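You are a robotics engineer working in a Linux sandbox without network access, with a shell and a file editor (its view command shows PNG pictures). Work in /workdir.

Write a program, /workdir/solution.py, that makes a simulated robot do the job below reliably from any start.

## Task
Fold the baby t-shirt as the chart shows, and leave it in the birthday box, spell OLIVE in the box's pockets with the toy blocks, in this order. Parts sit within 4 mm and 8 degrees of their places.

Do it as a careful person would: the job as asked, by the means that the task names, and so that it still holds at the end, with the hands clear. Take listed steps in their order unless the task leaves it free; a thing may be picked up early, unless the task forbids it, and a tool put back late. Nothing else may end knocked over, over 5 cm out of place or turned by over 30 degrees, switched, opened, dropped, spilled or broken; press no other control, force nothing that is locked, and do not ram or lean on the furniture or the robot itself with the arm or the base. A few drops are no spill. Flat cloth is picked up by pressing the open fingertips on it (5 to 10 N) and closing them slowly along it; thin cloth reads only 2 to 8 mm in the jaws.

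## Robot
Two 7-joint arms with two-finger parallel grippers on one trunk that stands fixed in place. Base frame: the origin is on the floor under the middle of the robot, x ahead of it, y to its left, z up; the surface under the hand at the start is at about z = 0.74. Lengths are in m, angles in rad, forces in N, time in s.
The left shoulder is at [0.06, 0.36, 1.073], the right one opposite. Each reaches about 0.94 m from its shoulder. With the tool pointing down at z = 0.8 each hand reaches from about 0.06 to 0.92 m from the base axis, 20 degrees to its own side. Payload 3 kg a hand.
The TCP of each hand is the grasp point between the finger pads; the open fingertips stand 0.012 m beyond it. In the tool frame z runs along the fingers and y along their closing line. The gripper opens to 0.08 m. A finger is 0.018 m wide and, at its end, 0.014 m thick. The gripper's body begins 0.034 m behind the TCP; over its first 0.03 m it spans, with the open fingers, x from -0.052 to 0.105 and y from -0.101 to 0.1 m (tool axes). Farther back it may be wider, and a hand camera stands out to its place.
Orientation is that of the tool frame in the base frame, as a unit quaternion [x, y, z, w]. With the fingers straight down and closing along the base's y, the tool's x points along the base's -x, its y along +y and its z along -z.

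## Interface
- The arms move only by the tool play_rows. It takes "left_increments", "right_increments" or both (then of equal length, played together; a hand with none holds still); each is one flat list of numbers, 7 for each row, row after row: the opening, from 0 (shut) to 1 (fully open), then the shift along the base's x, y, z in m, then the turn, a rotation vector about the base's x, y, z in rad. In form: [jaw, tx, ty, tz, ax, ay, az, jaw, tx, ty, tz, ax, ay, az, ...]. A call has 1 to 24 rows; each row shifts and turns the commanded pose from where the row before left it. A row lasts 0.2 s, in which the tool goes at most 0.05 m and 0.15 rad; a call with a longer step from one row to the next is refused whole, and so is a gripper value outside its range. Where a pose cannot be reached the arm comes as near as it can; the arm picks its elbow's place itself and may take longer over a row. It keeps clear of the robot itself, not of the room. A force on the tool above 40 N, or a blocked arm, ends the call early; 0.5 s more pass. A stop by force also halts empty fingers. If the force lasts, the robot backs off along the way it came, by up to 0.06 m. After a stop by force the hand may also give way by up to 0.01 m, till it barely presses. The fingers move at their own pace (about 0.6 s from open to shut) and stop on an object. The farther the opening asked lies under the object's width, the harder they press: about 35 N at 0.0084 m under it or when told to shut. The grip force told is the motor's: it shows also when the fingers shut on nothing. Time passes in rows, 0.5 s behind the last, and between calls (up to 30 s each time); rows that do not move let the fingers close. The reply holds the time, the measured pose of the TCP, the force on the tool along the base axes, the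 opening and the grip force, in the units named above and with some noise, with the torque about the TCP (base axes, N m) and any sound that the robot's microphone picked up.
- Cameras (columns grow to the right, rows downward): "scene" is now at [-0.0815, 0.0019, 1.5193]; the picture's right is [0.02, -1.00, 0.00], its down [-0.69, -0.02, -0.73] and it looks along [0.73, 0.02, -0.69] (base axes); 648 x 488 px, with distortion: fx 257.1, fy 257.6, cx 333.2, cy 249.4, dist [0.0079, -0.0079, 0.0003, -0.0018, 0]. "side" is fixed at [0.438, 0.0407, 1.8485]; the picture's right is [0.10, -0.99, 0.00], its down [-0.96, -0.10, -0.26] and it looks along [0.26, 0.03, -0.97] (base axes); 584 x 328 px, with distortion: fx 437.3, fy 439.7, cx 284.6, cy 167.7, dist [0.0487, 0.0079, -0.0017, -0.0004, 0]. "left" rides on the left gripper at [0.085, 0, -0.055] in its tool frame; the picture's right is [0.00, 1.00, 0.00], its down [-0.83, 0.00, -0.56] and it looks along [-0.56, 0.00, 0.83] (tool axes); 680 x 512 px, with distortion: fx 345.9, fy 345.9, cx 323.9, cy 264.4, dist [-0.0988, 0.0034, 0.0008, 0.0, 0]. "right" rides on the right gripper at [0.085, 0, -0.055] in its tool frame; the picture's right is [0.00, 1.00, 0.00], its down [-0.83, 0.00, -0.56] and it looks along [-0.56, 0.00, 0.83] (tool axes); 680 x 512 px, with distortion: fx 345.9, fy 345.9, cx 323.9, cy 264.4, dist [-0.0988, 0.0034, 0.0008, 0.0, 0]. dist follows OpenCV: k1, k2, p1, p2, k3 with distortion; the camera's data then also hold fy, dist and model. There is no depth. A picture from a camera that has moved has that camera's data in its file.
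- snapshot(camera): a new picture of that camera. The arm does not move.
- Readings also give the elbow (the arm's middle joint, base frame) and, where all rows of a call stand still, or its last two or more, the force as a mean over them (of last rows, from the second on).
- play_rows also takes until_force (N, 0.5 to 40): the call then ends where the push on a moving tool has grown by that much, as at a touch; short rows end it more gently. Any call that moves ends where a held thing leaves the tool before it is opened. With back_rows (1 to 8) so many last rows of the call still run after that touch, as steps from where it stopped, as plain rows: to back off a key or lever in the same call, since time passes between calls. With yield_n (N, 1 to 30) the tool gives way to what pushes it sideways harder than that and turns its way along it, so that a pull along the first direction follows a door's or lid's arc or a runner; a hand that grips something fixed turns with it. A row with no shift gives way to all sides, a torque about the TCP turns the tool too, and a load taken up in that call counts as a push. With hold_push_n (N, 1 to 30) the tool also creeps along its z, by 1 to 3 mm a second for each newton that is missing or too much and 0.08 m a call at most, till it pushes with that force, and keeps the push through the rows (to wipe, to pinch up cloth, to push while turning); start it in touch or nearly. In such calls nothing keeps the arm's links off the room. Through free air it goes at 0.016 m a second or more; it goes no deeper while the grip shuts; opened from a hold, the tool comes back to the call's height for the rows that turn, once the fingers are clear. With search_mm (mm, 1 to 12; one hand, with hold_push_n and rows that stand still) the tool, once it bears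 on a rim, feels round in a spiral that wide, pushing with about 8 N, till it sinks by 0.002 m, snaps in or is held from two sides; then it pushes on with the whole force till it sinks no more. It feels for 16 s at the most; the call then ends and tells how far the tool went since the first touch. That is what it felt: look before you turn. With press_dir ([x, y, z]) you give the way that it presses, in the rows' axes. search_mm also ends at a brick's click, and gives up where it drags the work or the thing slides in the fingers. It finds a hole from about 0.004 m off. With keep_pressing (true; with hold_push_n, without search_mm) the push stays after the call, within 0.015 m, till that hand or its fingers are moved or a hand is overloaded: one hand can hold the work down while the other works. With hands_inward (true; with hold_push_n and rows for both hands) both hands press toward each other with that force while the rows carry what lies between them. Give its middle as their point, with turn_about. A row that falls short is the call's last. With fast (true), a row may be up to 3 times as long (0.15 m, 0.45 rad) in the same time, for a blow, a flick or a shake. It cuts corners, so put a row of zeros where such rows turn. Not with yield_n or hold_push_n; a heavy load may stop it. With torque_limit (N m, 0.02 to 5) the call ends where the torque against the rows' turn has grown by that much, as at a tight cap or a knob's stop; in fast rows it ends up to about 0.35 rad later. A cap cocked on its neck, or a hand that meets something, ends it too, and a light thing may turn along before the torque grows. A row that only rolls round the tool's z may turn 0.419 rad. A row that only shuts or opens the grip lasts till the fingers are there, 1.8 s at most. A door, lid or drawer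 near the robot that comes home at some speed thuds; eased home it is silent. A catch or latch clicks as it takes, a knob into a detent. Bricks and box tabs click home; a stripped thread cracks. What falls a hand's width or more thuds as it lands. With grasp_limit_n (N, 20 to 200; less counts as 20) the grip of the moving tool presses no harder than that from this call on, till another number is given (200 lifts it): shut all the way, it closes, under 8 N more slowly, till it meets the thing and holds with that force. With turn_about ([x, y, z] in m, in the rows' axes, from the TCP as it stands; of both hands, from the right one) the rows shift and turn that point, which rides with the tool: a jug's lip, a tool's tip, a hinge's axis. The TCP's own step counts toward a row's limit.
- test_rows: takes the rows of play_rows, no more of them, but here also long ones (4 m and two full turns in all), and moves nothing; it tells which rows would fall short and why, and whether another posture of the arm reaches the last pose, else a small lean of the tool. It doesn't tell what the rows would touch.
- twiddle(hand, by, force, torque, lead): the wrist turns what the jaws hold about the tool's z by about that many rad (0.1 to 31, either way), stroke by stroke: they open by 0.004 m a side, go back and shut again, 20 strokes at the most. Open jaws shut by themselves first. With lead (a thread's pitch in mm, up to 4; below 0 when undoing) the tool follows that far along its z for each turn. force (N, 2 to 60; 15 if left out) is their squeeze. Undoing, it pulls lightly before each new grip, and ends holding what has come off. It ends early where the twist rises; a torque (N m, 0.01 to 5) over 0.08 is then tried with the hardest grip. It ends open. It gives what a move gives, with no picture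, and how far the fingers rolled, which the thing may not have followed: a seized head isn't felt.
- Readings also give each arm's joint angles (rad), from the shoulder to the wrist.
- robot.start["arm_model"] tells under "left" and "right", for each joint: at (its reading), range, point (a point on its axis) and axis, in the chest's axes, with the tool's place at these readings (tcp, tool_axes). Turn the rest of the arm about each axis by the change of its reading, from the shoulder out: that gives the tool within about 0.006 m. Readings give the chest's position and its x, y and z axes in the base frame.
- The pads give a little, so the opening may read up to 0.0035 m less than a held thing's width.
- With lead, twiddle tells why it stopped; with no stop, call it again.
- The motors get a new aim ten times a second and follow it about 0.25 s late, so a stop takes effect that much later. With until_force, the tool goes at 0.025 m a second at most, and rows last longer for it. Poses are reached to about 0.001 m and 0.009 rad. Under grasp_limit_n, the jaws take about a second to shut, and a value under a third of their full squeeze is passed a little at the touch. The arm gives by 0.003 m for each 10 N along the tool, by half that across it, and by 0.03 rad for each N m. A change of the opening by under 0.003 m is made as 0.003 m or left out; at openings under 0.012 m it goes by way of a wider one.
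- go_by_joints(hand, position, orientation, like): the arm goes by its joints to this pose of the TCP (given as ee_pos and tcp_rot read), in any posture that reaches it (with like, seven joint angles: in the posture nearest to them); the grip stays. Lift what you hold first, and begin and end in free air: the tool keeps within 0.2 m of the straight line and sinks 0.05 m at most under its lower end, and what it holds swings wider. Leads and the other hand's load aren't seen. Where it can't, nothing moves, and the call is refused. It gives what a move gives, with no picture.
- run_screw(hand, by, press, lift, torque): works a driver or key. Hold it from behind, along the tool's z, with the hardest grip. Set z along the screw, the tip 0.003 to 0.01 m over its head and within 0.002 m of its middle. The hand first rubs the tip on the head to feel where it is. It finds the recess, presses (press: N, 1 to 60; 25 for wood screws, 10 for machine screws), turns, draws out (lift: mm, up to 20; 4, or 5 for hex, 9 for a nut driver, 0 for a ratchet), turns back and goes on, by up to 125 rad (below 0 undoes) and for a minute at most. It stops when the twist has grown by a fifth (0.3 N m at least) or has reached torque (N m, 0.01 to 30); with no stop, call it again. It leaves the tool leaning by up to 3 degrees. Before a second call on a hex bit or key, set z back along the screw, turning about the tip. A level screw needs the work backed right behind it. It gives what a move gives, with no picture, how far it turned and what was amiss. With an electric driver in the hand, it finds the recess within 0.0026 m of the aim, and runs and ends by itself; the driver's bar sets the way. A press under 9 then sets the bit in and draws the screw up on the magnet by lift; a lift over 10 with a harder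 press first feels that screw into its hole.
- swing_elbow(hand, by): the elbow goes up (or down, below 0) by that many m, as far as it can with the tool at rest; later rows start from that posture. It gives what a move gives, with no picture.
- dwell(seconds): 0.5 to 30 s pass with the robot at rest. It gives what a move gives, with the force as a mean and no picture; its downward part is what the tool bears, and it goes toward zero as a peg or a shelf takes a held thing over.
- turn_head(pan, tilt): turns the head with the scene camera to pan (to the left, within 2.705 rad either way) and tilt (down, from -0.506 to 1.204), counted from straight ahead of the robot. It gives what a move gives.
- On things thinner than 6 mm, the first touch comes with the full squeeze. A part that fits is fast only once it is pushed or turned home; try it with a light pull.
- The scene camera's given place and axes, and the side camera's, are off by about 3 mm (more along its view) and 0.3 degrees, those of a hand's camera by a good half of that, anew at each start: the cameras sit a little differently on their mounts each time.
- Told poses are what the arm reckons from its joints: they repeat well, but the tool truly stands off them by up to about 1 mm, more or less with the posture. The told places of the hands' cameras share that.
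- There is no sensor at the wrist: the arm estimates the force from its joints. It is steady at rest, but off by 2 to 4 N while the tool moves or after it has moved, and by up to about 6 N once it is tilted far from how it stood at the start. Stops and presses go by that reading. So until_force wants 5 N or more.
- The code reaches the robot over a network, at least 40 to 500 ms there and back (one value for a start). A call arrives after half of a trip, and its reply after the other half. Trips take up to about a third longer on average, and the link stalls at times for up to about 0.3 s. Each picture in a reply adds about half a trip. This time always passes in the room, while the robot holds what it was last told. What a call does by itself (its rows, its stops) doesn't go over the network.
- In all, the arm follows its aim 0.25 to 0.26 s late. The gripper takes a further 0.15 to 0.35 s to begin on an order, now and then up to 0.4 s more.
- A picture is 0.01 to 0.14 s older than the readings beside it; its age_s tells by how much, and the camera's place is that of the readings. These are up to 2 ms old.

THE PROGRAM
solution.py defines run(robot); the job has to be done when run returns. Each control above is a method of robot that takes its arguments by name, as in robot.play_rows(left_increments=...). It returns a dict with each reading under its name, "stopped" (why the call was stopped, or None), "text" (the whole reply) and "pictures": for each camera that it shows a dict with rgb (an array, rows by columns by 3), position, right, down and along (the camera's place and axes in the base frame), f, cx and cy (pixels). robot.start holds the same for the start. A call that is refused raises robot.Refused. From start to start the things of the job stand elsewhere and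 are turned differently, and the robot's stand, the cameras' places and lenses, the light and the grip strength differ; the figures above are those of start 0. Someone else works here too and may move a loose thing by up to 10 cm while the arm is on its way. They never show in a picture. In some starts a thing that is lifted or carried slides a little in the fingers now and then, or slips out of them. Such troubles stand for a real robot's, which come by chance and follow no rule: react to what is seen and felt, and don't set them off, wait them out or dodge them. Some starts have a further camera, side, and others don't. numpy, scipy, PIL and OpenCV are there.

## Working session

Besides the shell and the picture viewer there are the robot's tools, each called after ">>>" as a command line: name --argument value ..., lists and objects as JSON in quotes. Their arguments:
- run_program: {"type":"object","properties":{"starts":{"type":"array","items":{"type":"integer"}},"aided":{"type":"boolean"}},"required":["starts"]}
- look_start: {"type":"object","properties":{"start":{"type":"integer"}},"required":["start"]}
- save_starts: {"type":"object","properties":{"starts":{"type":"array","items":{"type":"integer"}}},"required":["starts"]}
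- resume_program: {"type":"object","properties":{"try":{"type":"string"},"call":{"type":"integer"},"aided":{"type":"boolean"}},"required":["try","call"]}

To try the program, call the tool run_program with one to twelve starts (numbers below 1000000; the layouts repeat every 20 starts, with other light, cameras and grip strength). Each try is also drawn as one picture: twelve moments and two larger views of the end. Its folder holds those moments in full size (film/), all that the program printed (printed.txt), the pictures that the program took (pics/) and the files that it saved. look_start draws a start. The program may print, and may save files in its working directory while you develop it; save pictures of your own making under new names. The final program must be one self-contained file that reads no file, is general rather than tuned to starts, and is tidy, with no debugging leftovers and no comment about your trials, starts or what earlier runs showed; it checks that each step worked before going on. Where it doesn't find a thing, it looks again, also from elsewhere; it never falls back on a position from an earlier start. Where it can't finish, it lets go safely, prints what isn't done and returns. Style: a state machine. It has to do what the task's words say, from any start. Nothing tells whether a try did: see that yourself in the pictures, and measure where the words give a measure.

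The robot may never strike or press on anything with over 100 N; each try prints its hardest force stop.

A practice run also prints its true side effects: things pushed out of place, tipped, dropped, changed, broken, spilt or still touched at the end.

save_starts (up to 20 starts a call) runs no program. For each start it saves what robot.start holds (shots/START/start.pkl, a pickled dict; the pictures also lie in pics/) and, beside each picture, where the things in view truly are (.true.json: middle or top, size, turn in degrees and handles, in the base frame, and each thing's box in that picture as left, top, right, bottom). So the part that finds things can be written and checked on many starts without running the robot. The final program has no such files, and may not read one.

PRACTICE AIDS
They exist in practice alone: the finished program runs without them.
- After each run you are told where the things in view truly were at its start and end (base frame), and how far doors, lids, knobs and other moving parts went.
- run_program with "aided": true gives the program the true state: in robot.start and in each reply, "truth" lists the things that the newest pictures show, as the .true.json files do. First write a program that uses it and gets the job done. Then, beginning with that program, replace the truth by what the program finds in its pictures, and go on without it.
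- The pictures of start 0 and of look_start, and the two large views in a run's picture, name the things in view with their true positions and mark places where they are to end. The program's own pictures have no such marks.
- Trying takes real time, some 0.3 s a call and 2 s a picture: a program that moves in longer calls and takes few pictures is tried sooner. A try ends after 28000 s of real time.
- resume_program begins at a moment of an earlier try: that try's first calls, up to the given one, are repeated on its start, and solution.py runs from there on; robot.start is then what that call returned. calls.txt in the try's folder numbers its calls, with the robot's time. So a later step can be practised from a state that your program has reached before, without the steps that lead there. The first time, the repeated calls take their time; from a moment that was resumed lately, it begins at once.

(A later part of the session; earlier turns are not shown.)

View /workdir/v/a.png

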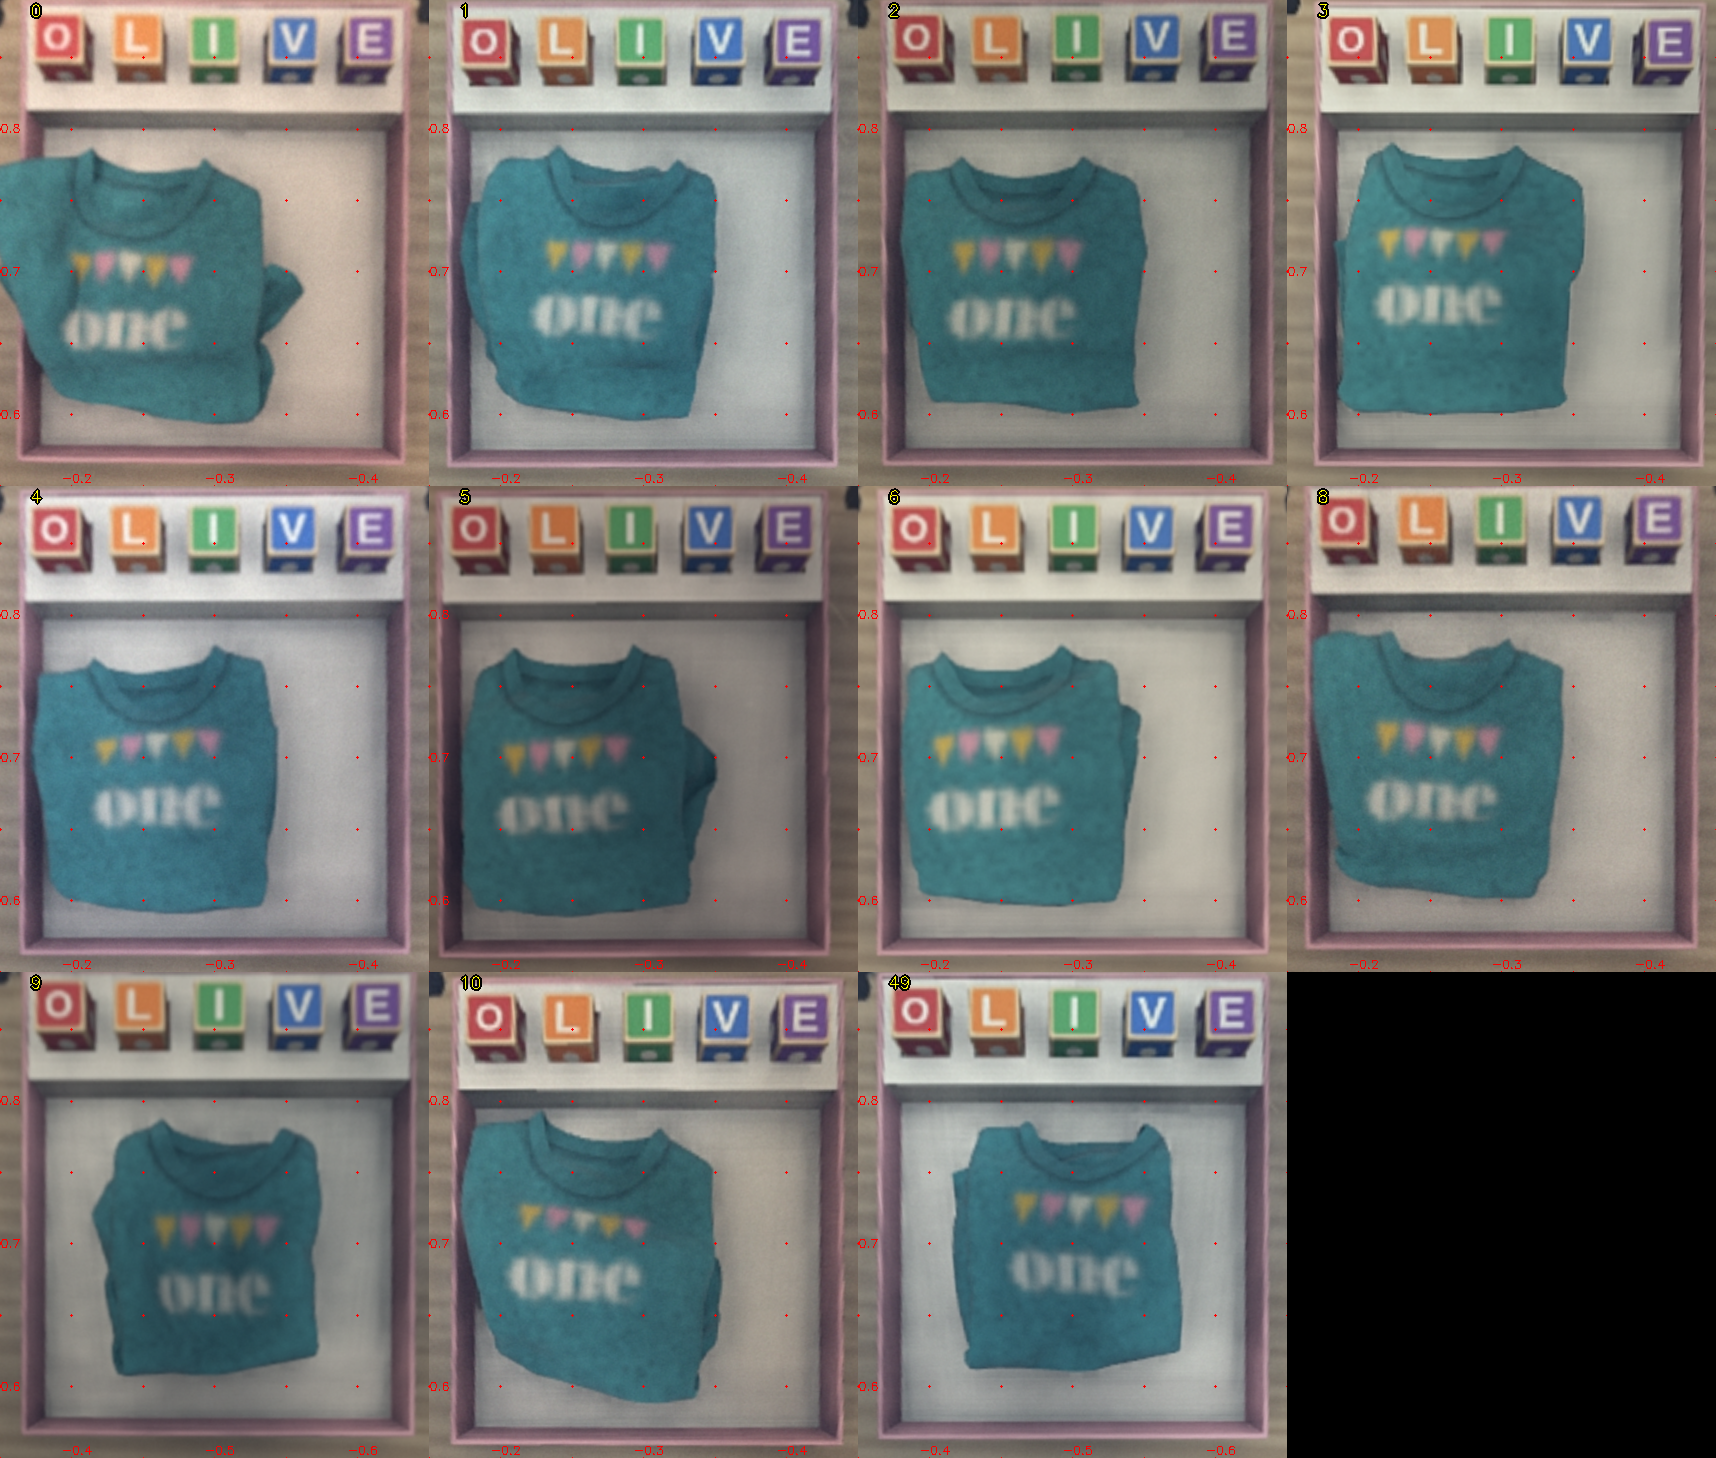

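```bash
cd /workdir && wc -l src/*.py && cat src/e_shirt.py
```

```text
  343 src/a_base.py
   86 src/b_shirt_vision.py
   56 src/c_box_vision.py
  187 src/cc_block_vision.py
   44 src/d_room.py
   30 src/dd_machine.py
  276 src/e_shirt.py
  313 src/f_blocks.py
   23 src/g_run.py
 1358 total
# ---------------------------------------------------------------- folding the shirt

WIDTH, LENGTH, TOLERANCE = 0.15, 0.18, 0.01
ON_CLOTH = 0.7565
FAR, NEAR = -1, 1
SLEEVE_U, HEM_U = -0.1, -0.322
HALF_GRIP = 0.052


def side_by_side(frame, points, z, splay=0.0):
    """Poses at two points of a frame, for the left and the right hand, with the cameras outward."""
    places = dict(zip(HANDS, frame.world(points)))
    along = angle_of(places["left"] - places["right"])
    axis = wrapped(wrapped(frame.angle, along, 90), 90)
    return {h: pose(places[h], z, axis - 90 - 90 * SIDE[h], SIDE[h] * splay * heading(axis)) for h in HANDS}


def path_through(stages):
    """Each hand's list of poses, from a list of both hands' poses."""
    return {h: [poses[h] for poses in stages] for h in stages[0]}


class FoldShirt(Machine):
    """Spreads the shirt face down, folds in its sides and its hem, and turns it over into the box."""

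    RESPREAD = (0.27, 0.07, 0.06, 0.3)
    FAR_LINES, SLEEVE_SHIFT = (0.076, 0.071), 0.012
    NEAR_EXTRA = (0.008, 0.002)
    HEM_GAP = 0.037
    FOLD_INSET, FOLD_OPENING, END_LEAN = 0.006, 0.35, 15

    def __init__(self, arms, room):
        super().__init__(arms, room)
        self.middle, self.axis = room.heap, 96.0
        self.lane = room.heap[1] - (0.05 if room.heap[1] > 0 else 0.03)
        self.faults = []

    def rest(self, hand):
        return pose((0.53, self.lane + 0.34 * SIDE[hand]), 0.95, -90 * SIDE[hand])

    def workplace(self, ahead, aside, angle):
        """A frame near the lane, moved toward the middle of the robot so that both hands reach it."""
        return Frame((self.room.edge + ahead, self.lane + aside + np.clip(0.03 - self.lane, 0, 0.05)), angle)

    # -- looking

    def look(self, z, yaw=-90):
        """The shirt's outline, seen from above by the left hand's camera."""
        self.arms.rise(HANDS, 0.82)
        self.arms.move({"left": [camera_pose(self.middle - 0.09 * heading(yaw), 1.18, yaw, 12)],
                        "right": [self.rest("right")]}, jaw={"left": 1.0})
        self.picture = self.arms.picture("left")
        outline = shirt_outline(self.picture, self.middle, z)
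        if outline is None:
            self.room.look_round(0.0)
            self.middle = self.room.heap
            raise Trouble("the shirt was not in view")
        return outline

    def look_flat(self, template=SHIRT_EDGE):
        """The spread shirt's frame, its outline in that frame, and the share of its edge that lies as it should."""
        outline = self.look(0.744)
        guesses = [Frame(middle_of(outline) + turned([0.17, v], angle), angle)
                   for angle in (self.axis - 6, self.axis + 6) for v in (-0.03, 0.0, 0.03)]
        frame, share = fit_shirt(outline, self.room.edge, template, guesses)
        self.axis = frame.angle
        print("    flat", frame.origin, frame.angle, share, "far",
              np.array([reach_at(frame.local(outline), u, FAR) for u in (-0.05, -0.1, -0.15, -0.2, -0.26, -0.32)]))
        return frame, frame.local(outline), share

    def look_band(self, z, trim):
        """The folded shirt's frame, with u toward the collar, and its outline in that frame."""
        outline = self.look(z, -90 if abs(self.axis - 90) < 45 else 0)
        frame = fit_band(outline, self.axis, trim)
        self.axis, self.middle = frame.angle, frame.origin
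        points = frame.local(outline)
        print("    band", frame.origin, frame.angle, "length", np.ptp(points[:, 0]), "widths", widths_of(points))
        return frame, points

    # -- handling cloth

    def come_down(self, poses, opening):
        above = {h: at_height(p, 0.85) for h, p in poses.items()}
        if len(poses) == 2:
            between = poses["left"][:2] - poses["right"][:2]
            for h in HANDS:
                above[h][:2] += SIDE[h] * max(0.0, 0.2 - np.linalg.norm(between)) / 2 * unit(between)
        paths = {h: [above[h], raised(poses[h], 0.02), poses[h]] if h in poses else [self.rest(h)] * 3 for h in HANDS}
        self.arms.move(paths, jaw={h: opening for h in poses}, exact=False)

    def pinch(self, poses, opening=0.3):
        """Presses the open fingertips on the cloth, shuts them, and makes sure that they hold it."""
        self.come_down(poses, opening)
        self.arms.set_jaws(poses, opening, 0.0, hold_push_n=4)
        weak = [h for h in poses if self.arms.grip(h) < 12]
        if weak:
            self.arms.play({h: [[0, 0, 0, 0.003, 0, 0, 0], [self.arms.width(h) / FULL_OPENING + 0.08] + [0] * 6, [0] * 7]
                            for h in weak})
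        print("    pinch", {h: (self.arms.pose(h), self.arms.width(h), self.arms.grip(h)) for h in poses})
        if any(self.arms.width(h) < 0.0008 for h in poses):
            raise Trouble("a pinch missed the cloth")

    def release(self, hands, wipe=(0, 0), opening=0.25):
        """Opens, brushes the cloth flat in the way of wipe, and rises."""
        self.arms.play({h: [[opening] + [0] * 6] + [[opening, *np.divide(wipe, 2), 0.002, 0, 0, 0]] * 2
                        + [[opening, 0, 0, dz, 0, 0, 0] for dz in (0.01, 0.03, 0.04)] for h in hands})

    def turn_over(self, goals, steps=8):
        """Carries the pinched edge through an arc to its goals, as one turns a page."""
        paths = {h: [] for h in goals}
        for h, goal in goals.items():
            start = self.arms.pose(h)
            radius = np.linalg.norm(goal[:2] - start[:2]) / 2
            for part in np.arange(1, steps + 1) / steps:
                slack = 1 - 0.2 * np.sin(np.pi * part)
                p = start + part * (goal - start)
                p[:2] = (start[:2] + goal[:2] + (start[:2] - goal[:2]) * slack * np.cos(np.pi * part)) / 2
                paths[h].append(raised(p, radius * slack * np.sin(np.pi * part)))
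        self.arms.move(paths, step=0.035, exact=False)

    def slide(self, stages, opening, force):
        """Presses on the cloth at the first poses and slides it through the others."""
        self.come_down(stages[0], opening)
        self.arms.set_jaws(stages[0], opening, opening, hold_push_n=force)
        self.arms.move({h: [at_height(p, self.arms.pose(h)[2]) for p in path[1:]] for h, path in path_through(stages).items()},
                       step=0.025, hold_push_n=force)
        self.arms.rise(stages[0], 0.83)

    def lay_out(self, sleeve, hem, apart, d, e, out):
        """Takes the shirt by a sleeve and the hem's corner below it, lets it hang, and draws it over the table's edge."""
        self.pinch({"left": pose(sleeve, ON_CLOTH, -90, (0, 10)), "right": pose(hem, ON_CLOTH, 90, (0, -10))})
        edge, (shoulder_x, shoulder_y, _) = self.room.edge, SHOULDER["left"]
        out = min(out, shoulder_x + np.sqrt(0.8 ** 2 - (shoulder_y - self.lane - apart / 2) ** 2) - edge)
        ways = {"left": [(0.04, 1.06 + d), (-0.07, 1.03 + d), (-0.07, 0.8 + d), (d - 0.05, 0.785), (out - 0.025, 0.775), (out, 0.762)],
                "right": [(0.04, 1.06), (-0.07, 1.03), (-0.07, 0.8), (-0.05, 0.785), (out - e - 0.025, 0.775), (out - e, 0.762)]}
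        paths = {h: [pose((edge + x, self.lane + apart / 2 * SIDE[h]), z, -90 * SIDE[h]) for x, z in ways[h]] for h in HANDS}
        lifted = {"left": pose((edge + 0.14, sleeve[1] + 0.013), 0.9, -90),
                  "right": pose((edge + 0.14, min(hem[1], sleeve[1] - 0.22)), 0.9, 90)}
        self.arms.move({h: [lifted[h]] + paths[h][:2] for h in HANDS})
        self.arms.move({h: paths[h][2:] for h in HANDS}, exact=False)
        self.release(HANDS)
        self.middle, self.axis = np.array([edge + 0.15, self.lane]), 96.0

    def fold_side(self, frame, points, side, lines):
        """Folds one side in, along a line that lies so far from the middle at the sleeve and at the hem."""
        stations, lines = np.array([SLEEVE_U, HEM_U]), np.array(lines)
        reaches = np.array([reach_at(points, u, side) for u in stations]) - 0.008
        while frame.world([SLEEVE_U, side * reaches[0]])[0] < self.room.edge + 0.008:
            reaches[0] -= 0.002
        print("    side", reaches, lines)
        hands = [h for h, reach, line in zip(HANDS, reaches, lines) if reach > line + 0.012]
        grips = side_by_side(frame, np.stack([stations, side * reaches], -1), ON_CLOTH)
        goals = side_by_side(frame, np.stack([stations - (self.SLEEVE_SHIFT, 0), side * (2 * lines - reaches)], -1), 0.766)
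        if not hands:
            raise Trouble("there is nothing to fold in")
        self.pinch({h: grips[h] for h in hands})
        self.turn_over({h: goals[h] for h in hands})
        self.release(hands, -side * 0.01 * frame.v)

    # -- states

    def open_heap(self):
        """Pulls the heap open by the two corners that point toward the robot."""
        outline = self.look(0.748)
        self.room.edge = table_edge(self.picture, self.middle[1]) or self.room.edge
        self.lay_out(extreme(outline, (-1, 1)) + (0.003, -0.011), extreme(outline, (0.3, -1)) + (0.006, 0.017),
                     0.28, 0.07, 0.06, 0.28)
        return self.spread

    def spread(self):
        """Lays the shirt out anew until it lies flat, and then folds in its far side."""
        frame, points, share = self.look_flat()
        tries = self.visits["spread"]
        if share > 0.88 - 0.02 * tries and reach_at(points, HEM_U, FAR) > HEM_HALF - 0.003 * tries:
            self.fold_side(frame, points, FAR, self.FAR_LINES)
            return self.draw_in
        if tries > 8:
            raise Trouble("the shirt does not come to lie flat")
        corners = extreme(points, (0.5, FAR)) + (-0.012, 0.007), extreme(points, (-1, 0.7 * FAR)) + (0.008, 0.006)
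        self.lay_out(*frame.world(corners), *self.RESPREAD)
        return self.spread

    def draw_in(self):
        """Slides the shirt onto the table until its near sleeve can be taken, and then folds in its near side."""
        frame, points, share = self.look_flat(SHIRT_EDGE[SHIRT_EDGE[:, 1] > -0.055])
        folds = np.array([reach_at(points, u, FAR) for u in (SLEEVE_U, HEM_U)])
        if folds.max() > 0.105:
            self.fold_side(frame, points, FAR, self.FAR_LINES)
            return self.draw_in
        if frame.world([SLEEVE_U, NEAR * 0.195])[0] < self.room.edge:
            goal = Frame((self.room.edge + 0.21, frame.origin[1]), 92)
            spots = [[u, FAR * (reach_at(points, u, FAR) - 0.018)] for u in (-0.08, -0.27)]
            self.slide([side_by_side(frame.toward(goal, part), spots, 0.763) for part in (0, 0.5, 1)], 0.1, 6)
            self.middle, self.axis = goal.world([-0.17, 0.04]), goal.angle
            return self.draw_in
        self.fold_side(frame, points, NEAR, np.clip(WIDTH - folds, 0.064, 0.086) + self.NEAR_EXTRA)
        self.middle, self.axis = frame.world([-0.17, 0]), frame.angle
        return self.turn_strip

    def turn_strip(self):
        """Turns the strip until the two hands can take its hem side by side, and then folds the hem up."""
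        frame, points = self.look_band(0.748, (0.02, 0.04))
        if self.visits["turn_strip"] == 1 and np.ptp(points[:, 1]) > WIDTH + 0.035:
            self.visits["turn_strip"] = 0
            return self.draw_in
        goal = self.workplace(0.18, 0.0, 22)
        if abs(frame.angle - goal.angle) > 15:
            spots = [[0.095, 0], [-0.125, 0]]
            self.slide([side_by_side(frame.toward(goal, part), spots, 0.764) for part in np.linspace(0, 1, 7)], 0.9, 5)
            self.middle, self.axis = goal.origin, goal.angle
            return self.turn_strip
        collar, across = points[:, 0].max(), HALF_GRIP * np.array([1, -1])
        grips = np.array([[end_at(points, v, -1) + 0.009, v] for v in across])
        self.pinch(side_by_side(frame, grips, 0.758, 8))
        frame = Frame(frame.world([-0.07, 0]), frame.angle)
        self.arms.move(path_through([side_by_side(frame, grips, 0.768, 8)]), step=0.025)
        self.turn_over(side_by_side(frame, [[collar - self.HEM_GAP, v] for v in across], 0.772, 8), steps=10)
        self.release(HANDS, 0.012 * frame.u)
        self.middle = frame.world([collar - LENGTH / 2, 0])
        return self.turn_packet

    def turn_packet(self):
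        """Turns the packet until its collar points at the robot, and then lays it into the box."""
        frame, points = self.look_band(0.755, (0.02, 0.05))
        if np.ptp(points[:, 0]) > 0.9 * SHIRT_LENGTH:
            return self.turn_strip
        goal = self.workplace(0.12, -0.04, 180)
        if abs(wrapped(frame.angle - goal.angle)) > 35:
            stages = [frame.toward(goal, part) for part in np.linspace(0, 1, 9)]
            self.slide([{"right": pose(stage.origin, 0.772, stage.angle)} for stage in stages], 0.95, 6)
            self.middle, self.axis = goal.origin, goal.angle
            return self.turn_packet
        self.lay_in_box(frame, points)
        return self.check

    def lay_in_box(self, frame, points):
        """Lifts the packet by its fold and draws it, face up, onto the box's floor; with one hand if the box is far."""
        self.room.look_at_box()
        box = self.room.box
        both = distance_from("left", box.world([BOX_FRONT, BOX_SIDE])) < 0.78
        across = HALF_GRIP * np.array([-1, 1]) * both
        fold = np.mean([end_at(points, v, -1) for v in across]) + self.FOLD_INSET
        hang = points[:, 0].max() - fold

        def at(place, u, z, lean=0.0):
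            if not both:
                return {"right": pose(place.world([u, 0]), z, wrapped(place.angle - 90), lean * place.u)}
            poses = side_by_side(place, [[u, v] for v in across], z, 10)
            return {h: p + [0, 0, 0, 0, *(lean * place.u)] for h, p in poses.items()}

        self.pinch(at(frame, fold, 0.76), self.FOLD_OPENING)
        lift = [at(frame, fold + hang * 0.8 * (1 - np.cos(t)), 0.76 + 0.85 * hang * np.sin(t)) for t in (0.4, 0.8, 1.2)]
        over = Frame(frame.world([fold + hang * 0.7, 0]), frame.angle)
        self.arms.move(path_through(lift + [at(over, 0, 0.975)]), step=0.035)
        bed = Frame(box.world([BOX_FRONT + 0.188, BOX_SIDE - 0.089] if both else [BOX_FRONT + 0.195, 0]), box.angle + 180)
        carry = [at(over.toward(bed, part), 0, 0.975, 25 * part) for part in (0.25, 0.5, 0.75)]
        self.arms.move(path_through(carry + [at(bed, 0, 0.96, 25)]), step=0.03)
        lay = [at(bed, u, z, 25 + (self.END_LEAN - 25) * u / 0.15)
               for u, z in ((0, 0.925), (0.02, 0.89), (0.06, 0.845), (0.105, 0.8), (0.14, 0.775), (0.15, 0.768))]
        self.arms.move(path_through(lay), step=0.025, exact=False)
        print("    laid", {h: (self.arms.pose(h), self.arms.width(h), self.arms.grip(h)) for h in lay[0]})
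        self.release(lay[0], opening=0.28)
        self.middle = bed.world([0.07, 0])

    def check(self):
        """Measures the shirt in the box."""
        self.arms.rise(HANDS, 0.84)
        self.arms.go("left", self.rest("left"))
        picture = self.room.look_at_box()
        outline = shirt_outline(picture, self.middle, 0.756)
        if outline is None or not over_box(self.room.box, middle_of(outline)):
            raise Trouble("the shirt does not lie in the box")
        frame = fit_band(outline, self.room.box.angle, (0.02, 0.04))
        points = frame.local(outline)
        print("    final", frame.origin, frame.angle, "length", np.ptp(points[:, 0]), "widths", widths_of(points), np.ptp(points[:, 1]))
        return None
```

```bash
cd /workdir && cat src/a_base.py src/d_room.py src/dd_machine.py src/g_run.py
```

```text
"""Fold the baby t-shirt into the birthday box, then spell OLIVE in the box's pockets.

The job is two state machines, FoldShirt and SpellName. Every state looks, acts and names the next state;
the next look is the check of what the last state did.
Lengths are in m, angles in degrees, forces in N.
"""
from collections import Counter, namedtuple

import cv2
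import numpy as np
from scipy.optimize import least_squares, minimize
from scipy.spatial import cKDTree
from scipy.spatial.transform import Rotation

# ---------------------------------------------------------------- robot and table

HANDS = ("left", "right")
SIDE = {"left": 1, "right": -1}
SHOULDER = {"left": np.array([0.06, 0.36, 1.073]), "right": np.array([0.06, -0.36, 1.073])}
WRIST_BACK, WRIST_ASIDE, MAX_STRETCH = 0.207, 0.088, 0.708
CAMERA_ON_TOOL = np.array([0.085, 0.0, -0.055])
FINGERS_DOWN = Rotation.from_quat([0, 1, 0, 0])
FULL_OPENING = 0.08
TABLE = 0.74


class Trouble(Exception):
    """A step did not work out."""


class Slipped(Trouble):
    """What a hand held has left it."""


# ---------------------------------------------------------------- plane geometry

def unit(v):
    v = np.asarray(v, float)
    return v / max(np.linalg.norm(v), 1e-9)


def heading(angle):
    return np.array([np.cos(np.radians(angle)), np.sin(np.radians(angle))])


def angle_of(v):
    return np.degrees(np.arctan2(v[1], v[0]))


def turned(points, angle):
    c, s = heading(angle)
    return np.asarray(points, float) @ np.array([[c, s], [-s, c]])


def wrapped(angle, middle=0.0, period=360.0):
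    return (angle - middle + period / 2) % period - period / 2 + middle


def extreme(points, direction):
    return points[np.argmax(points @ np.asarray(direction, float))]


class Frame:
    """A place on the table: an origin, an axis u, and an axis v to the left of u."""

    def __init__(self, origin, angle):
        self.origin, self.angle = np.array(origin, float), float(angle)
        self.u, self.v = heading(angle), heading(angle + 90)

    def world(self, points):
        return turned(points, self.angle) + self.origin

    def local(self, points):
        return turned(np.asarray(points) - self.origin, -self.angle)

    def toward(self, other, part):
        return Frame(self.origin + part * (other.origin - self.origin),
                     self.angle + part * wrapped(other.angle - self.angle))


# ---------------------------------------------------------------- arms

def pose(place, z, yaw, lean=(0, 0)):
    """A tool pose. At yaw 0 the jaws close along y; lean tells where the wrist tips, and how far."""
    return np.array([place[0], place[1], z, yaw, lean[0], lean[1]], float)


def raised(p, by):
    return p + [0, 0, by, 0, 0, 0]


def at_height(p, z):
    return raised(p, z - p[2])


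def swing(lean):
    lean = np.radians(lean)
    return Rotation.from_rotvec(np.stack([-lean[..., 1], lean[..., 0], 0 * lean[..., 0]], -1))


def rotation_of(p):
    return swing(p[4:]) * Rotation.from_euler("z", p[3], degrees=True) * FINGERS_DOWN


def stretch(hand, position, leans):
    """How far the arm has to stretch for a tool position, for each of the leans."""
    axis = swing(leans).apply([0, 0, -1])
    back = SHOULDER[hand] - (position - WRIST_BACK * axis)
    along = (back * axis).sum(-1)
    aside = np.linalg.norm(back - along[..., None] * axis, axis=-1)
    return np.hypot(along, aside - WRIST_ASIDE)


def in_reach(hand, p):
    """The pose, leaned toward the shoulder as far as is needed to reach it."""
    leans = p[4:] + np.arange(0, 56, 0.5)[:, None] * unit(SHOULDER[hand][:2] - p[:2])
    good = stretch(hand, p[:3], leans) <= MAX_STRETCH
    if not good.any():
        raise Trouble(f"{np.round(p[:3], 2)} is out of the {hand} hand's reach")
    return np.concatenate([p[:4], leans[np.argmax(good)]])


def distance_from(hand, place):
    return np.linalg.norm(place[:2] - SHOULDER[hand][:2])


def easy_yaw(hand, place):
    """The yaw in the middle of the wrist's range at a place."""
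    return angle_of(place[:2] - SHOULDER[hand][:2]) - 45 * SIDE[hand]


def camera_pose(place, z, yaw, tip=0.0):
    """The tool pose that puts a hand's camera at a place, tipped toward looking straight down."""
    p = pose(place, z, yaw, tip * heading(yaw))
    p[:3] -= rotation_of(p).apply(CAMERA_ON_TOOL)
    return p


class Arms:
    """Moves the two hands through poses and keeps the newest readings."""

    def __init__(self, robot):
        self.robot = robot
        self.reading = robot.start if "left_ee_pos" in robot.start else robot.dwell(seconds=0.5)
        self.jaw = {h: 0.0 if self.grip(h) > 3 else min(1.0, self.width(h) / FULL_OPENING) for h in HANDS}
        self.mount_errors = {h: [] for h in HANDS}

    def width(self, hand):
        return self.reading[hand + "_width"]

    def grip(self, hand):
        return self.reading[hand + "_grip_force"]

    def pose(self, hand):
        rotation = Rotation.from_quat(self.reading[hand + "_tcp_rot"])
        up = -rotation.apply([0, 0, 1])
        lean = np.degrees(np.arccos(min(up[2], 1.0))) * unit(up[:2])
        ahead = -(swing(lean).inv() * rotation).apply([1, 0, 0])
        position = np.array(self.reading[hand + "_ee_pos"])
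        return np.array([*position, wrapped(angle_of(ahead), easy_yaw(hand, position)), *lean])

    def picture(self, camera):
        """A new picture; that of a hand's camera comes with the camera's corrected place."""
        picture = self.robot.snapshot(camera=camera)["pictures"][camera]
        if camera not in HANDS:
            return picture
        errors = self.mount_errors[camera]
        if self.width(camera) > FULL_OPENING - 0.0005:
            errors.append(mount_error(picture))
        if not errors:
            return picture
        shift = rotation_of(self.pose(camera)).apply(np.median(errors, axis=0))
        return dict(picture, position=np.asarray(picture["position"]) + shift)

    def play(self, rows, **options):
        """Plays rows (a list for each hand); tells why they were stopped, or None."""
        count = len(next(iter(rows.values())))
        for first in range(0, count, 24):
            part = {h: rows[h][first:first + 24] for h in rows}
            increments = {h + "_increments": [float(x) for row in part[h] for x in row] for h in part}
            self.reading = self.robot.play_rows(**increments, **options)
            self.jaw.update({h: part[h][-1][0] for h in part})
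            if self.reading["stopped"]:
                return self.reading["stopped"]
        return None

    def set_jaws(self, hands, *openings, **options):
        return self.play({h: [[opening] + [0] * 6 for opening in openings] for h in hands}, **options)

    @staticmethod
    def leg(hand, start, end, count):
        """Shifts and turns that lead from one pose to another in so many rows."""
        poses = [start] + [in_reach(hand, start + (end - start) * k / count) for k in range(1, count)] + [end]
        turns = [rotation_of(p) for p in poses]
        return np.array([[*(q[:3] - p[:3]), *(b * a.inv()).as_rotvec()]
                         for p, q, a, b in zip(poses, poses[1:], turns, turns[1:])])

    def move(self, paths, jaw=None, step=0.049, exact=True, **options):
        """Takes each hand through its list of poses, in step with the other."""
        now = {h: self.pose(h) for h in paths}
        rows = {h: [] for h in paths}
        for goals in zip(*paths.values()):
            goal = {h: in_reach(h, p) for h, p in zip(paths, goals)}
            count = int(max(max(np.linalg.norm(goal[h][:3] - now[h][:3]) / step,
                                np.linalg.norm(goal[h][3:] - now[h][3:]) / 8.4) for h in paths)) + 1
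            while True:
                legs = {h: self.leg(h, now[h], goal[h], count) for h in paths}
                if max(np.linalg.norm(leg[:, 3:], axis=1).max() for leg in legs.values()) < 0.149:
                    break
                count += 1
                if count > 80:
                    raise Trouble("there is no smooth way to a pose")
            for h in paths:
                opening = jaw.get(h) if isinstance(jaw, dict) else jaw
                rows[h] += [[self.jaw[h] if opening is None else opening, *row] for row in legs[h]]
            now = goal
        stopped = self.play(rows, **options)
        if stopped and "left the tool" in stopped:
            raise Slipped(stopped)
        if stopped and "until_force" not in options:
            raise Trouble(stopped)
        if exact and not options and any(np.linalg.norm(self.pose(h)[:3] - now[h][:3]) > 0.01 for h in paths):
            raise Trouble("a hand fell short of its pose")
        return stopped

    def go(self, hand, *poses, **options):
        return self.move({hand: poses}, **options)

    def rise(self, hands, z):
        low = [h for h in hands if self.pose(h)[2] < z - 0.005]
        if low:
            self.move({h: [at_height(self.pose(h), z)] for h in low})

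    def let_go(self):
        """Opens the hands a little where they are and lifts them clear."""
        self.play({h: [[min(1.0, self.width(h) / FULL_OPENING + 0.25)] + [0] * 6] for h in HANDS})
        self.rise(HANDS, 0.86)


# ---------------------------------------------------------------- pictures

def project(picture, points):
    """Pixels of points in the base frame."""
    ray = points - np.asarray(picture["position"])
    depth = np.maximum(ray @ np.asarray(picture["along"]), 1e-3)
    x, y = ray @ np.asarray(picture["right"]) / depth, ray @ np.asarray(picture["down"]) / depth
    k1, k2, p1, p2, k3 = picture.get("dist", [0] * 5)
    r2 = np.minimum(x * x + y * y, 2.5)
    gain = 1 + r2 * (k1 + r2 * (k2 + r2 * k3))
    column = picture["cx"] + picture["f"] * (x * gain + 2 * p1 * x * y + p2 * (r2 + 2 * x * x))
    row = picture["cy"] + picture.get("fy", picture["f"]) * (y * gain + p1 * (r2 + 2 * y * y) + 2 * p2 * x * y)
    return np.stack([column, row], -1)


def colours_at(picture, points):
    """The picture's colours at a two-dimensional array of points; black where it does not reach."""
    pixels = project(picture, points).astype(np.float32)
    return cv2.remap(picture["rgb"], pixels[..., 0], pixels[..., 1], cv2.INTER_LINEAR).astype(np.float32)


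def peak_of(values, places):
    k = int(np.clip(np.argmax(values), 1, len(values) - 2))
    before, top, after = values[k - 1:k + 2]
    return places[k] + (places[1] - places[0]) * np.clip(0.5 * (after - before) / max(2 * top - before - after, 1e-9), -1, 1)


def mount_error(picture):
    """How far a hand's camera sits off its told place (tool axes), from where it sees the open pads."""
    face, pad_back, pad_end = 0.009, 0.04956, 0.0104
    camera = dict(picture, position=CAMERA_ON_TOOL, right=[0, 1, 0], down=[-0.829, 0, -0.559], along=[-0.559, 0, 0.829])
    z, y = np.arange(-0.008, 0.022, 0.0002), np.arange(-0.06, 0.06, 0.0002)
    zs, ys = np.meshgrid(z, y, indexing="ij")
    grey = cv2.GaussianBlur(colours_at(camera, np.dstack([0 * ys + face, ys, zs])).mean(-1), (0, 0), 2)
    rise_z, rise_y = np.gradient(np.log(grey + 10))
    backs, ends = [], []
    for side in (1, -1):
        near = np.abs(side * y - pad_back) < 0.0045
        backs.append(peak_of(side * rise_y[(z > -0.002) & (z < 0.005)].mean(0)[near], y[near]))
        near = np.abs(z - pad_end) < 0.006
        profile = rise_z[:, np.abs(backs[-1] - side * 0.0045 - y) < 0.0025].mean(1)[near]
        ends.append((profile.max(), peak_of(profile, z[near])))
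    scale = (backs[0] - backs[1]) / 2 / pad_back
    error = [(CAMERA_ON_TOOL[0] - face) * (1 / scale - 1), -np.mean(backs) / scale,
             pad_end - CAMERA_ON_TOOL[2] - (max(ends)[1] - CAMERA_ON_TOOL[2]) / scale]
    return np.clip(error, -0.004, 0.004)


class TopView:
    """A picture redrawn as seen from straight above, true to scale at height z. Rows run along x."""

    def __init__(self, picture, z, middle, half, pixel=0.001, blur=1.0):
        self.pixel = pixel
        self.corner = np.asarray(middle, float) - half
        x, y = (np.arange(0, 2 * h, pixel) for h in np.broadcast_to(half, 2))
        self.places = np.stack(np.meshgrid(x, y, indexing="ij"), -1) + self.corner
        image = colours_at(picture, np.dstack([self.places, np.full(self.places.shape[:2], z)]))
        self.seen = image.sum(-1) > 0
        self.image = cv2.GaussianBlur(image, (0, 0), blur)
        self.r, self.g, self.b = np.moveaxis(self.image / (self.image.sum(-1, keepdims=True) + 20), -1, 0)

    def outlines(self, mask, least_area=0.0):
        """The outlines of a mask's patches, the largest first."""
        contours, _ = cv2.findContours(mask.astype(np.uint8), cv2.RETR_EXTERNAL, cv2.CHAIN_APPROX_NONE)
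        contours = [c for c in contours if cv2.contourArea(c) * self.pixel ** 2 > least_area]
        return [c[:, 0, ::-1] * self.pixel + self.corner for c in sorted(contours, key=cv2.contourArea, reverse=True)]

    def sample(self, layer, places):
        """A layer of this view at a two-dimensional array of places."""
        cells = ((places - self.corner) / self.pixel).astype(np.float32)
        return cv2.remap(layer.astype(np.float32), cells[..., 1], cells[..., 0], cv2.INTER_LINEAR,
                         borderMode=cv2.BORDER_REPLICATE)

    def best_frame(self, layer, points, weights, guess, shift, turn):
        """The frame near a guess in which the weighted points gather the most of a layer, and that sum."""
        grid = np.linspace(-1, 1, 9)
        offsets = np.stack(np.meshgrid(grid, grid), -1).reshape(-1, 1, 2)
        while shift > self.pixel / 3:
            angles = guess.angle + turn * grid[::2]
            sums = np.array([self.sample(layer, guess.origin + shift * offsets + turned(points, a)) @ weights
                             for a in angles])
            i, k = np.unravel_index(np.argmax(sums), sums.shape)
            guess = Frame(guess.origin + shift * offsets[k, 0], angles[i])
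            shift, turn = shift / 2.5, turn / 2
        return guess, sums[i, k]


def opened(mask, size):
    return cv2.morphologyEx(mask.astype(np.uint8), cv2.MORPH_OPEN, np.ones((size, size))) > 0


def closed(mask, size):
    return cv2.morphologyEx(mask.astype(np.uint8), cv2.MORPH_CLOSE, np.ones((size, size))) > 0


def area_of(outline):
    return cv2.contourArea(outline.astype(np.float32))


def middle_of(outline):
    moments = cv2.moments((outline * 1000).astype(np.float32))
    return np.array([moments["m10"], moments["m01"]]) / moments["m00"] / 1000


# ---------------------------------------------------------------- where things are

class Room:
    """Keeps track of the table's edge, the heap and the box."""

    def __init__(self, arms):
        self.arms = arms
        self.heap = self.edge = self.box = None
        self.read_scene(arms.robot.start["pictures"].get("scene") or arms.picture("scene"))
        for pan in (0.0, -0.4, 0.4):
            if self.heap is not None and self.edge and self.box:
                return
            self.look_round(pan)
        if self.heap is None or not self.edge or not self.box:
            raise Trouble("the shirt, the table or the box is not to be seen")

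    def read_scene(self, picture):
        outline = shirt_outline(picture, (0.72, 0.0), 0.76, 0.003, (0.25, 0.7))
        if outline is not None:
            self.heap = middle_of(outline)
            self.edge = self.edge or table_edge(picture, self.heap[1])
        self.box = rough_box(picture) or self.box

    def look_round(self, pan):
        """Looks with the head's camera, with the hands out of its way."""
        self.arms.rise(HANDS, 0.9)
        self.arms.move({h: [pose((0.4, 0.55 * SIDE[h]), 1.0, 0)] for h in HANDS}, exact=False)
        self.arms.robot.turn_head(pan=pan, tilt=0.8)
        self.read_scene(self.arms.picture("scene"))

    def look_at_box(self, empty=range(5)):
        """Finds the box anew with the right hand's camera, and gives the picture."""
        for attempt, z in enumerate((1.08, 1.18, 1.1)):
            if attempt == 2:
                self.look_round(-0.3)
            middle = self.box.world([BOX_MIDDLE, 0])
            self.arms.go("right", camera_pose(middle - (0.065, 0), z, 0, 16), jaw=1.0)
            picture = self.arms.picture("right")
            box = find_box(picture, middle, empty)
            print("    box", box and (box.origin, box.angle))
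            if box:
                self.box = box
                return picture
        raise Trouble("the box is not to be seen")
# ---------------------------------------------------------------- the state machine

class Machine:
    """Runs states: each is a method that does one step and returns the next state, or None at the end."""

    MOST_STEPS, MOST_TROUBLES = 40, 8

    def __init__(self, arms, room):
        self.arms, self.room = arms, room
        self.visits = Counter()

    def recover(self, state):
        """Makes the hands safe after a state went wrong, and names the state to go on with."""
        self.arms.let_go()
        return state

    def run(self, state):
        troubles, failed = 0, False
        while state:
            if sum(self.visits.values()) >= self.MOST_STEPS or troubles > self.MOST_TROUBLES:
                raise Trouble(f"too many tries; the last step was {state.__name__}")
            try:
                if failed:
                    state, failed = self.recover(state), False
                print(f"{self.arms.reading['time_s']:.0f} s: {state.__name__}")
                self.visits[state.__name__] += 1
                state = state()
            except (Trouble, self.arms.robot.Refused) as trouble:
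                print("   ", trouble)
                troubles, failed = troubles + 1, True
# ---------------------------------------------------------------- the job

def run(robot):
    arms = Arms(robot)
    undone = {"shirt": ["the shirt is not folded into the box"], "name": ["the name is not spelled"]}
    try:
        room = Room(arms)
        shirt = FoldShirt(arms, room)
        shirt.run(shirt.open_heap)
        undone["shirt"] = shirt.faults
        name = SpellName(arms, room)
        try:
            name.run(name.survey)
        finally:
            undone["name"] = [f"the {letter} is not in its pocket" for letter in NAME if letter not in name.seated]
    except Exception as trouble:
        print("Giving up:", repr(trouble))
    try:
        arms.let_go()
    except (Trouble, robot.Refused) as trouble:
        print("The hands could not be lifted clear:", trouble)
    undone = undone["shirt"] + undone["name"]
    print("Not done: " + "; ".join(undone) + "." if undone else "Done.")
```

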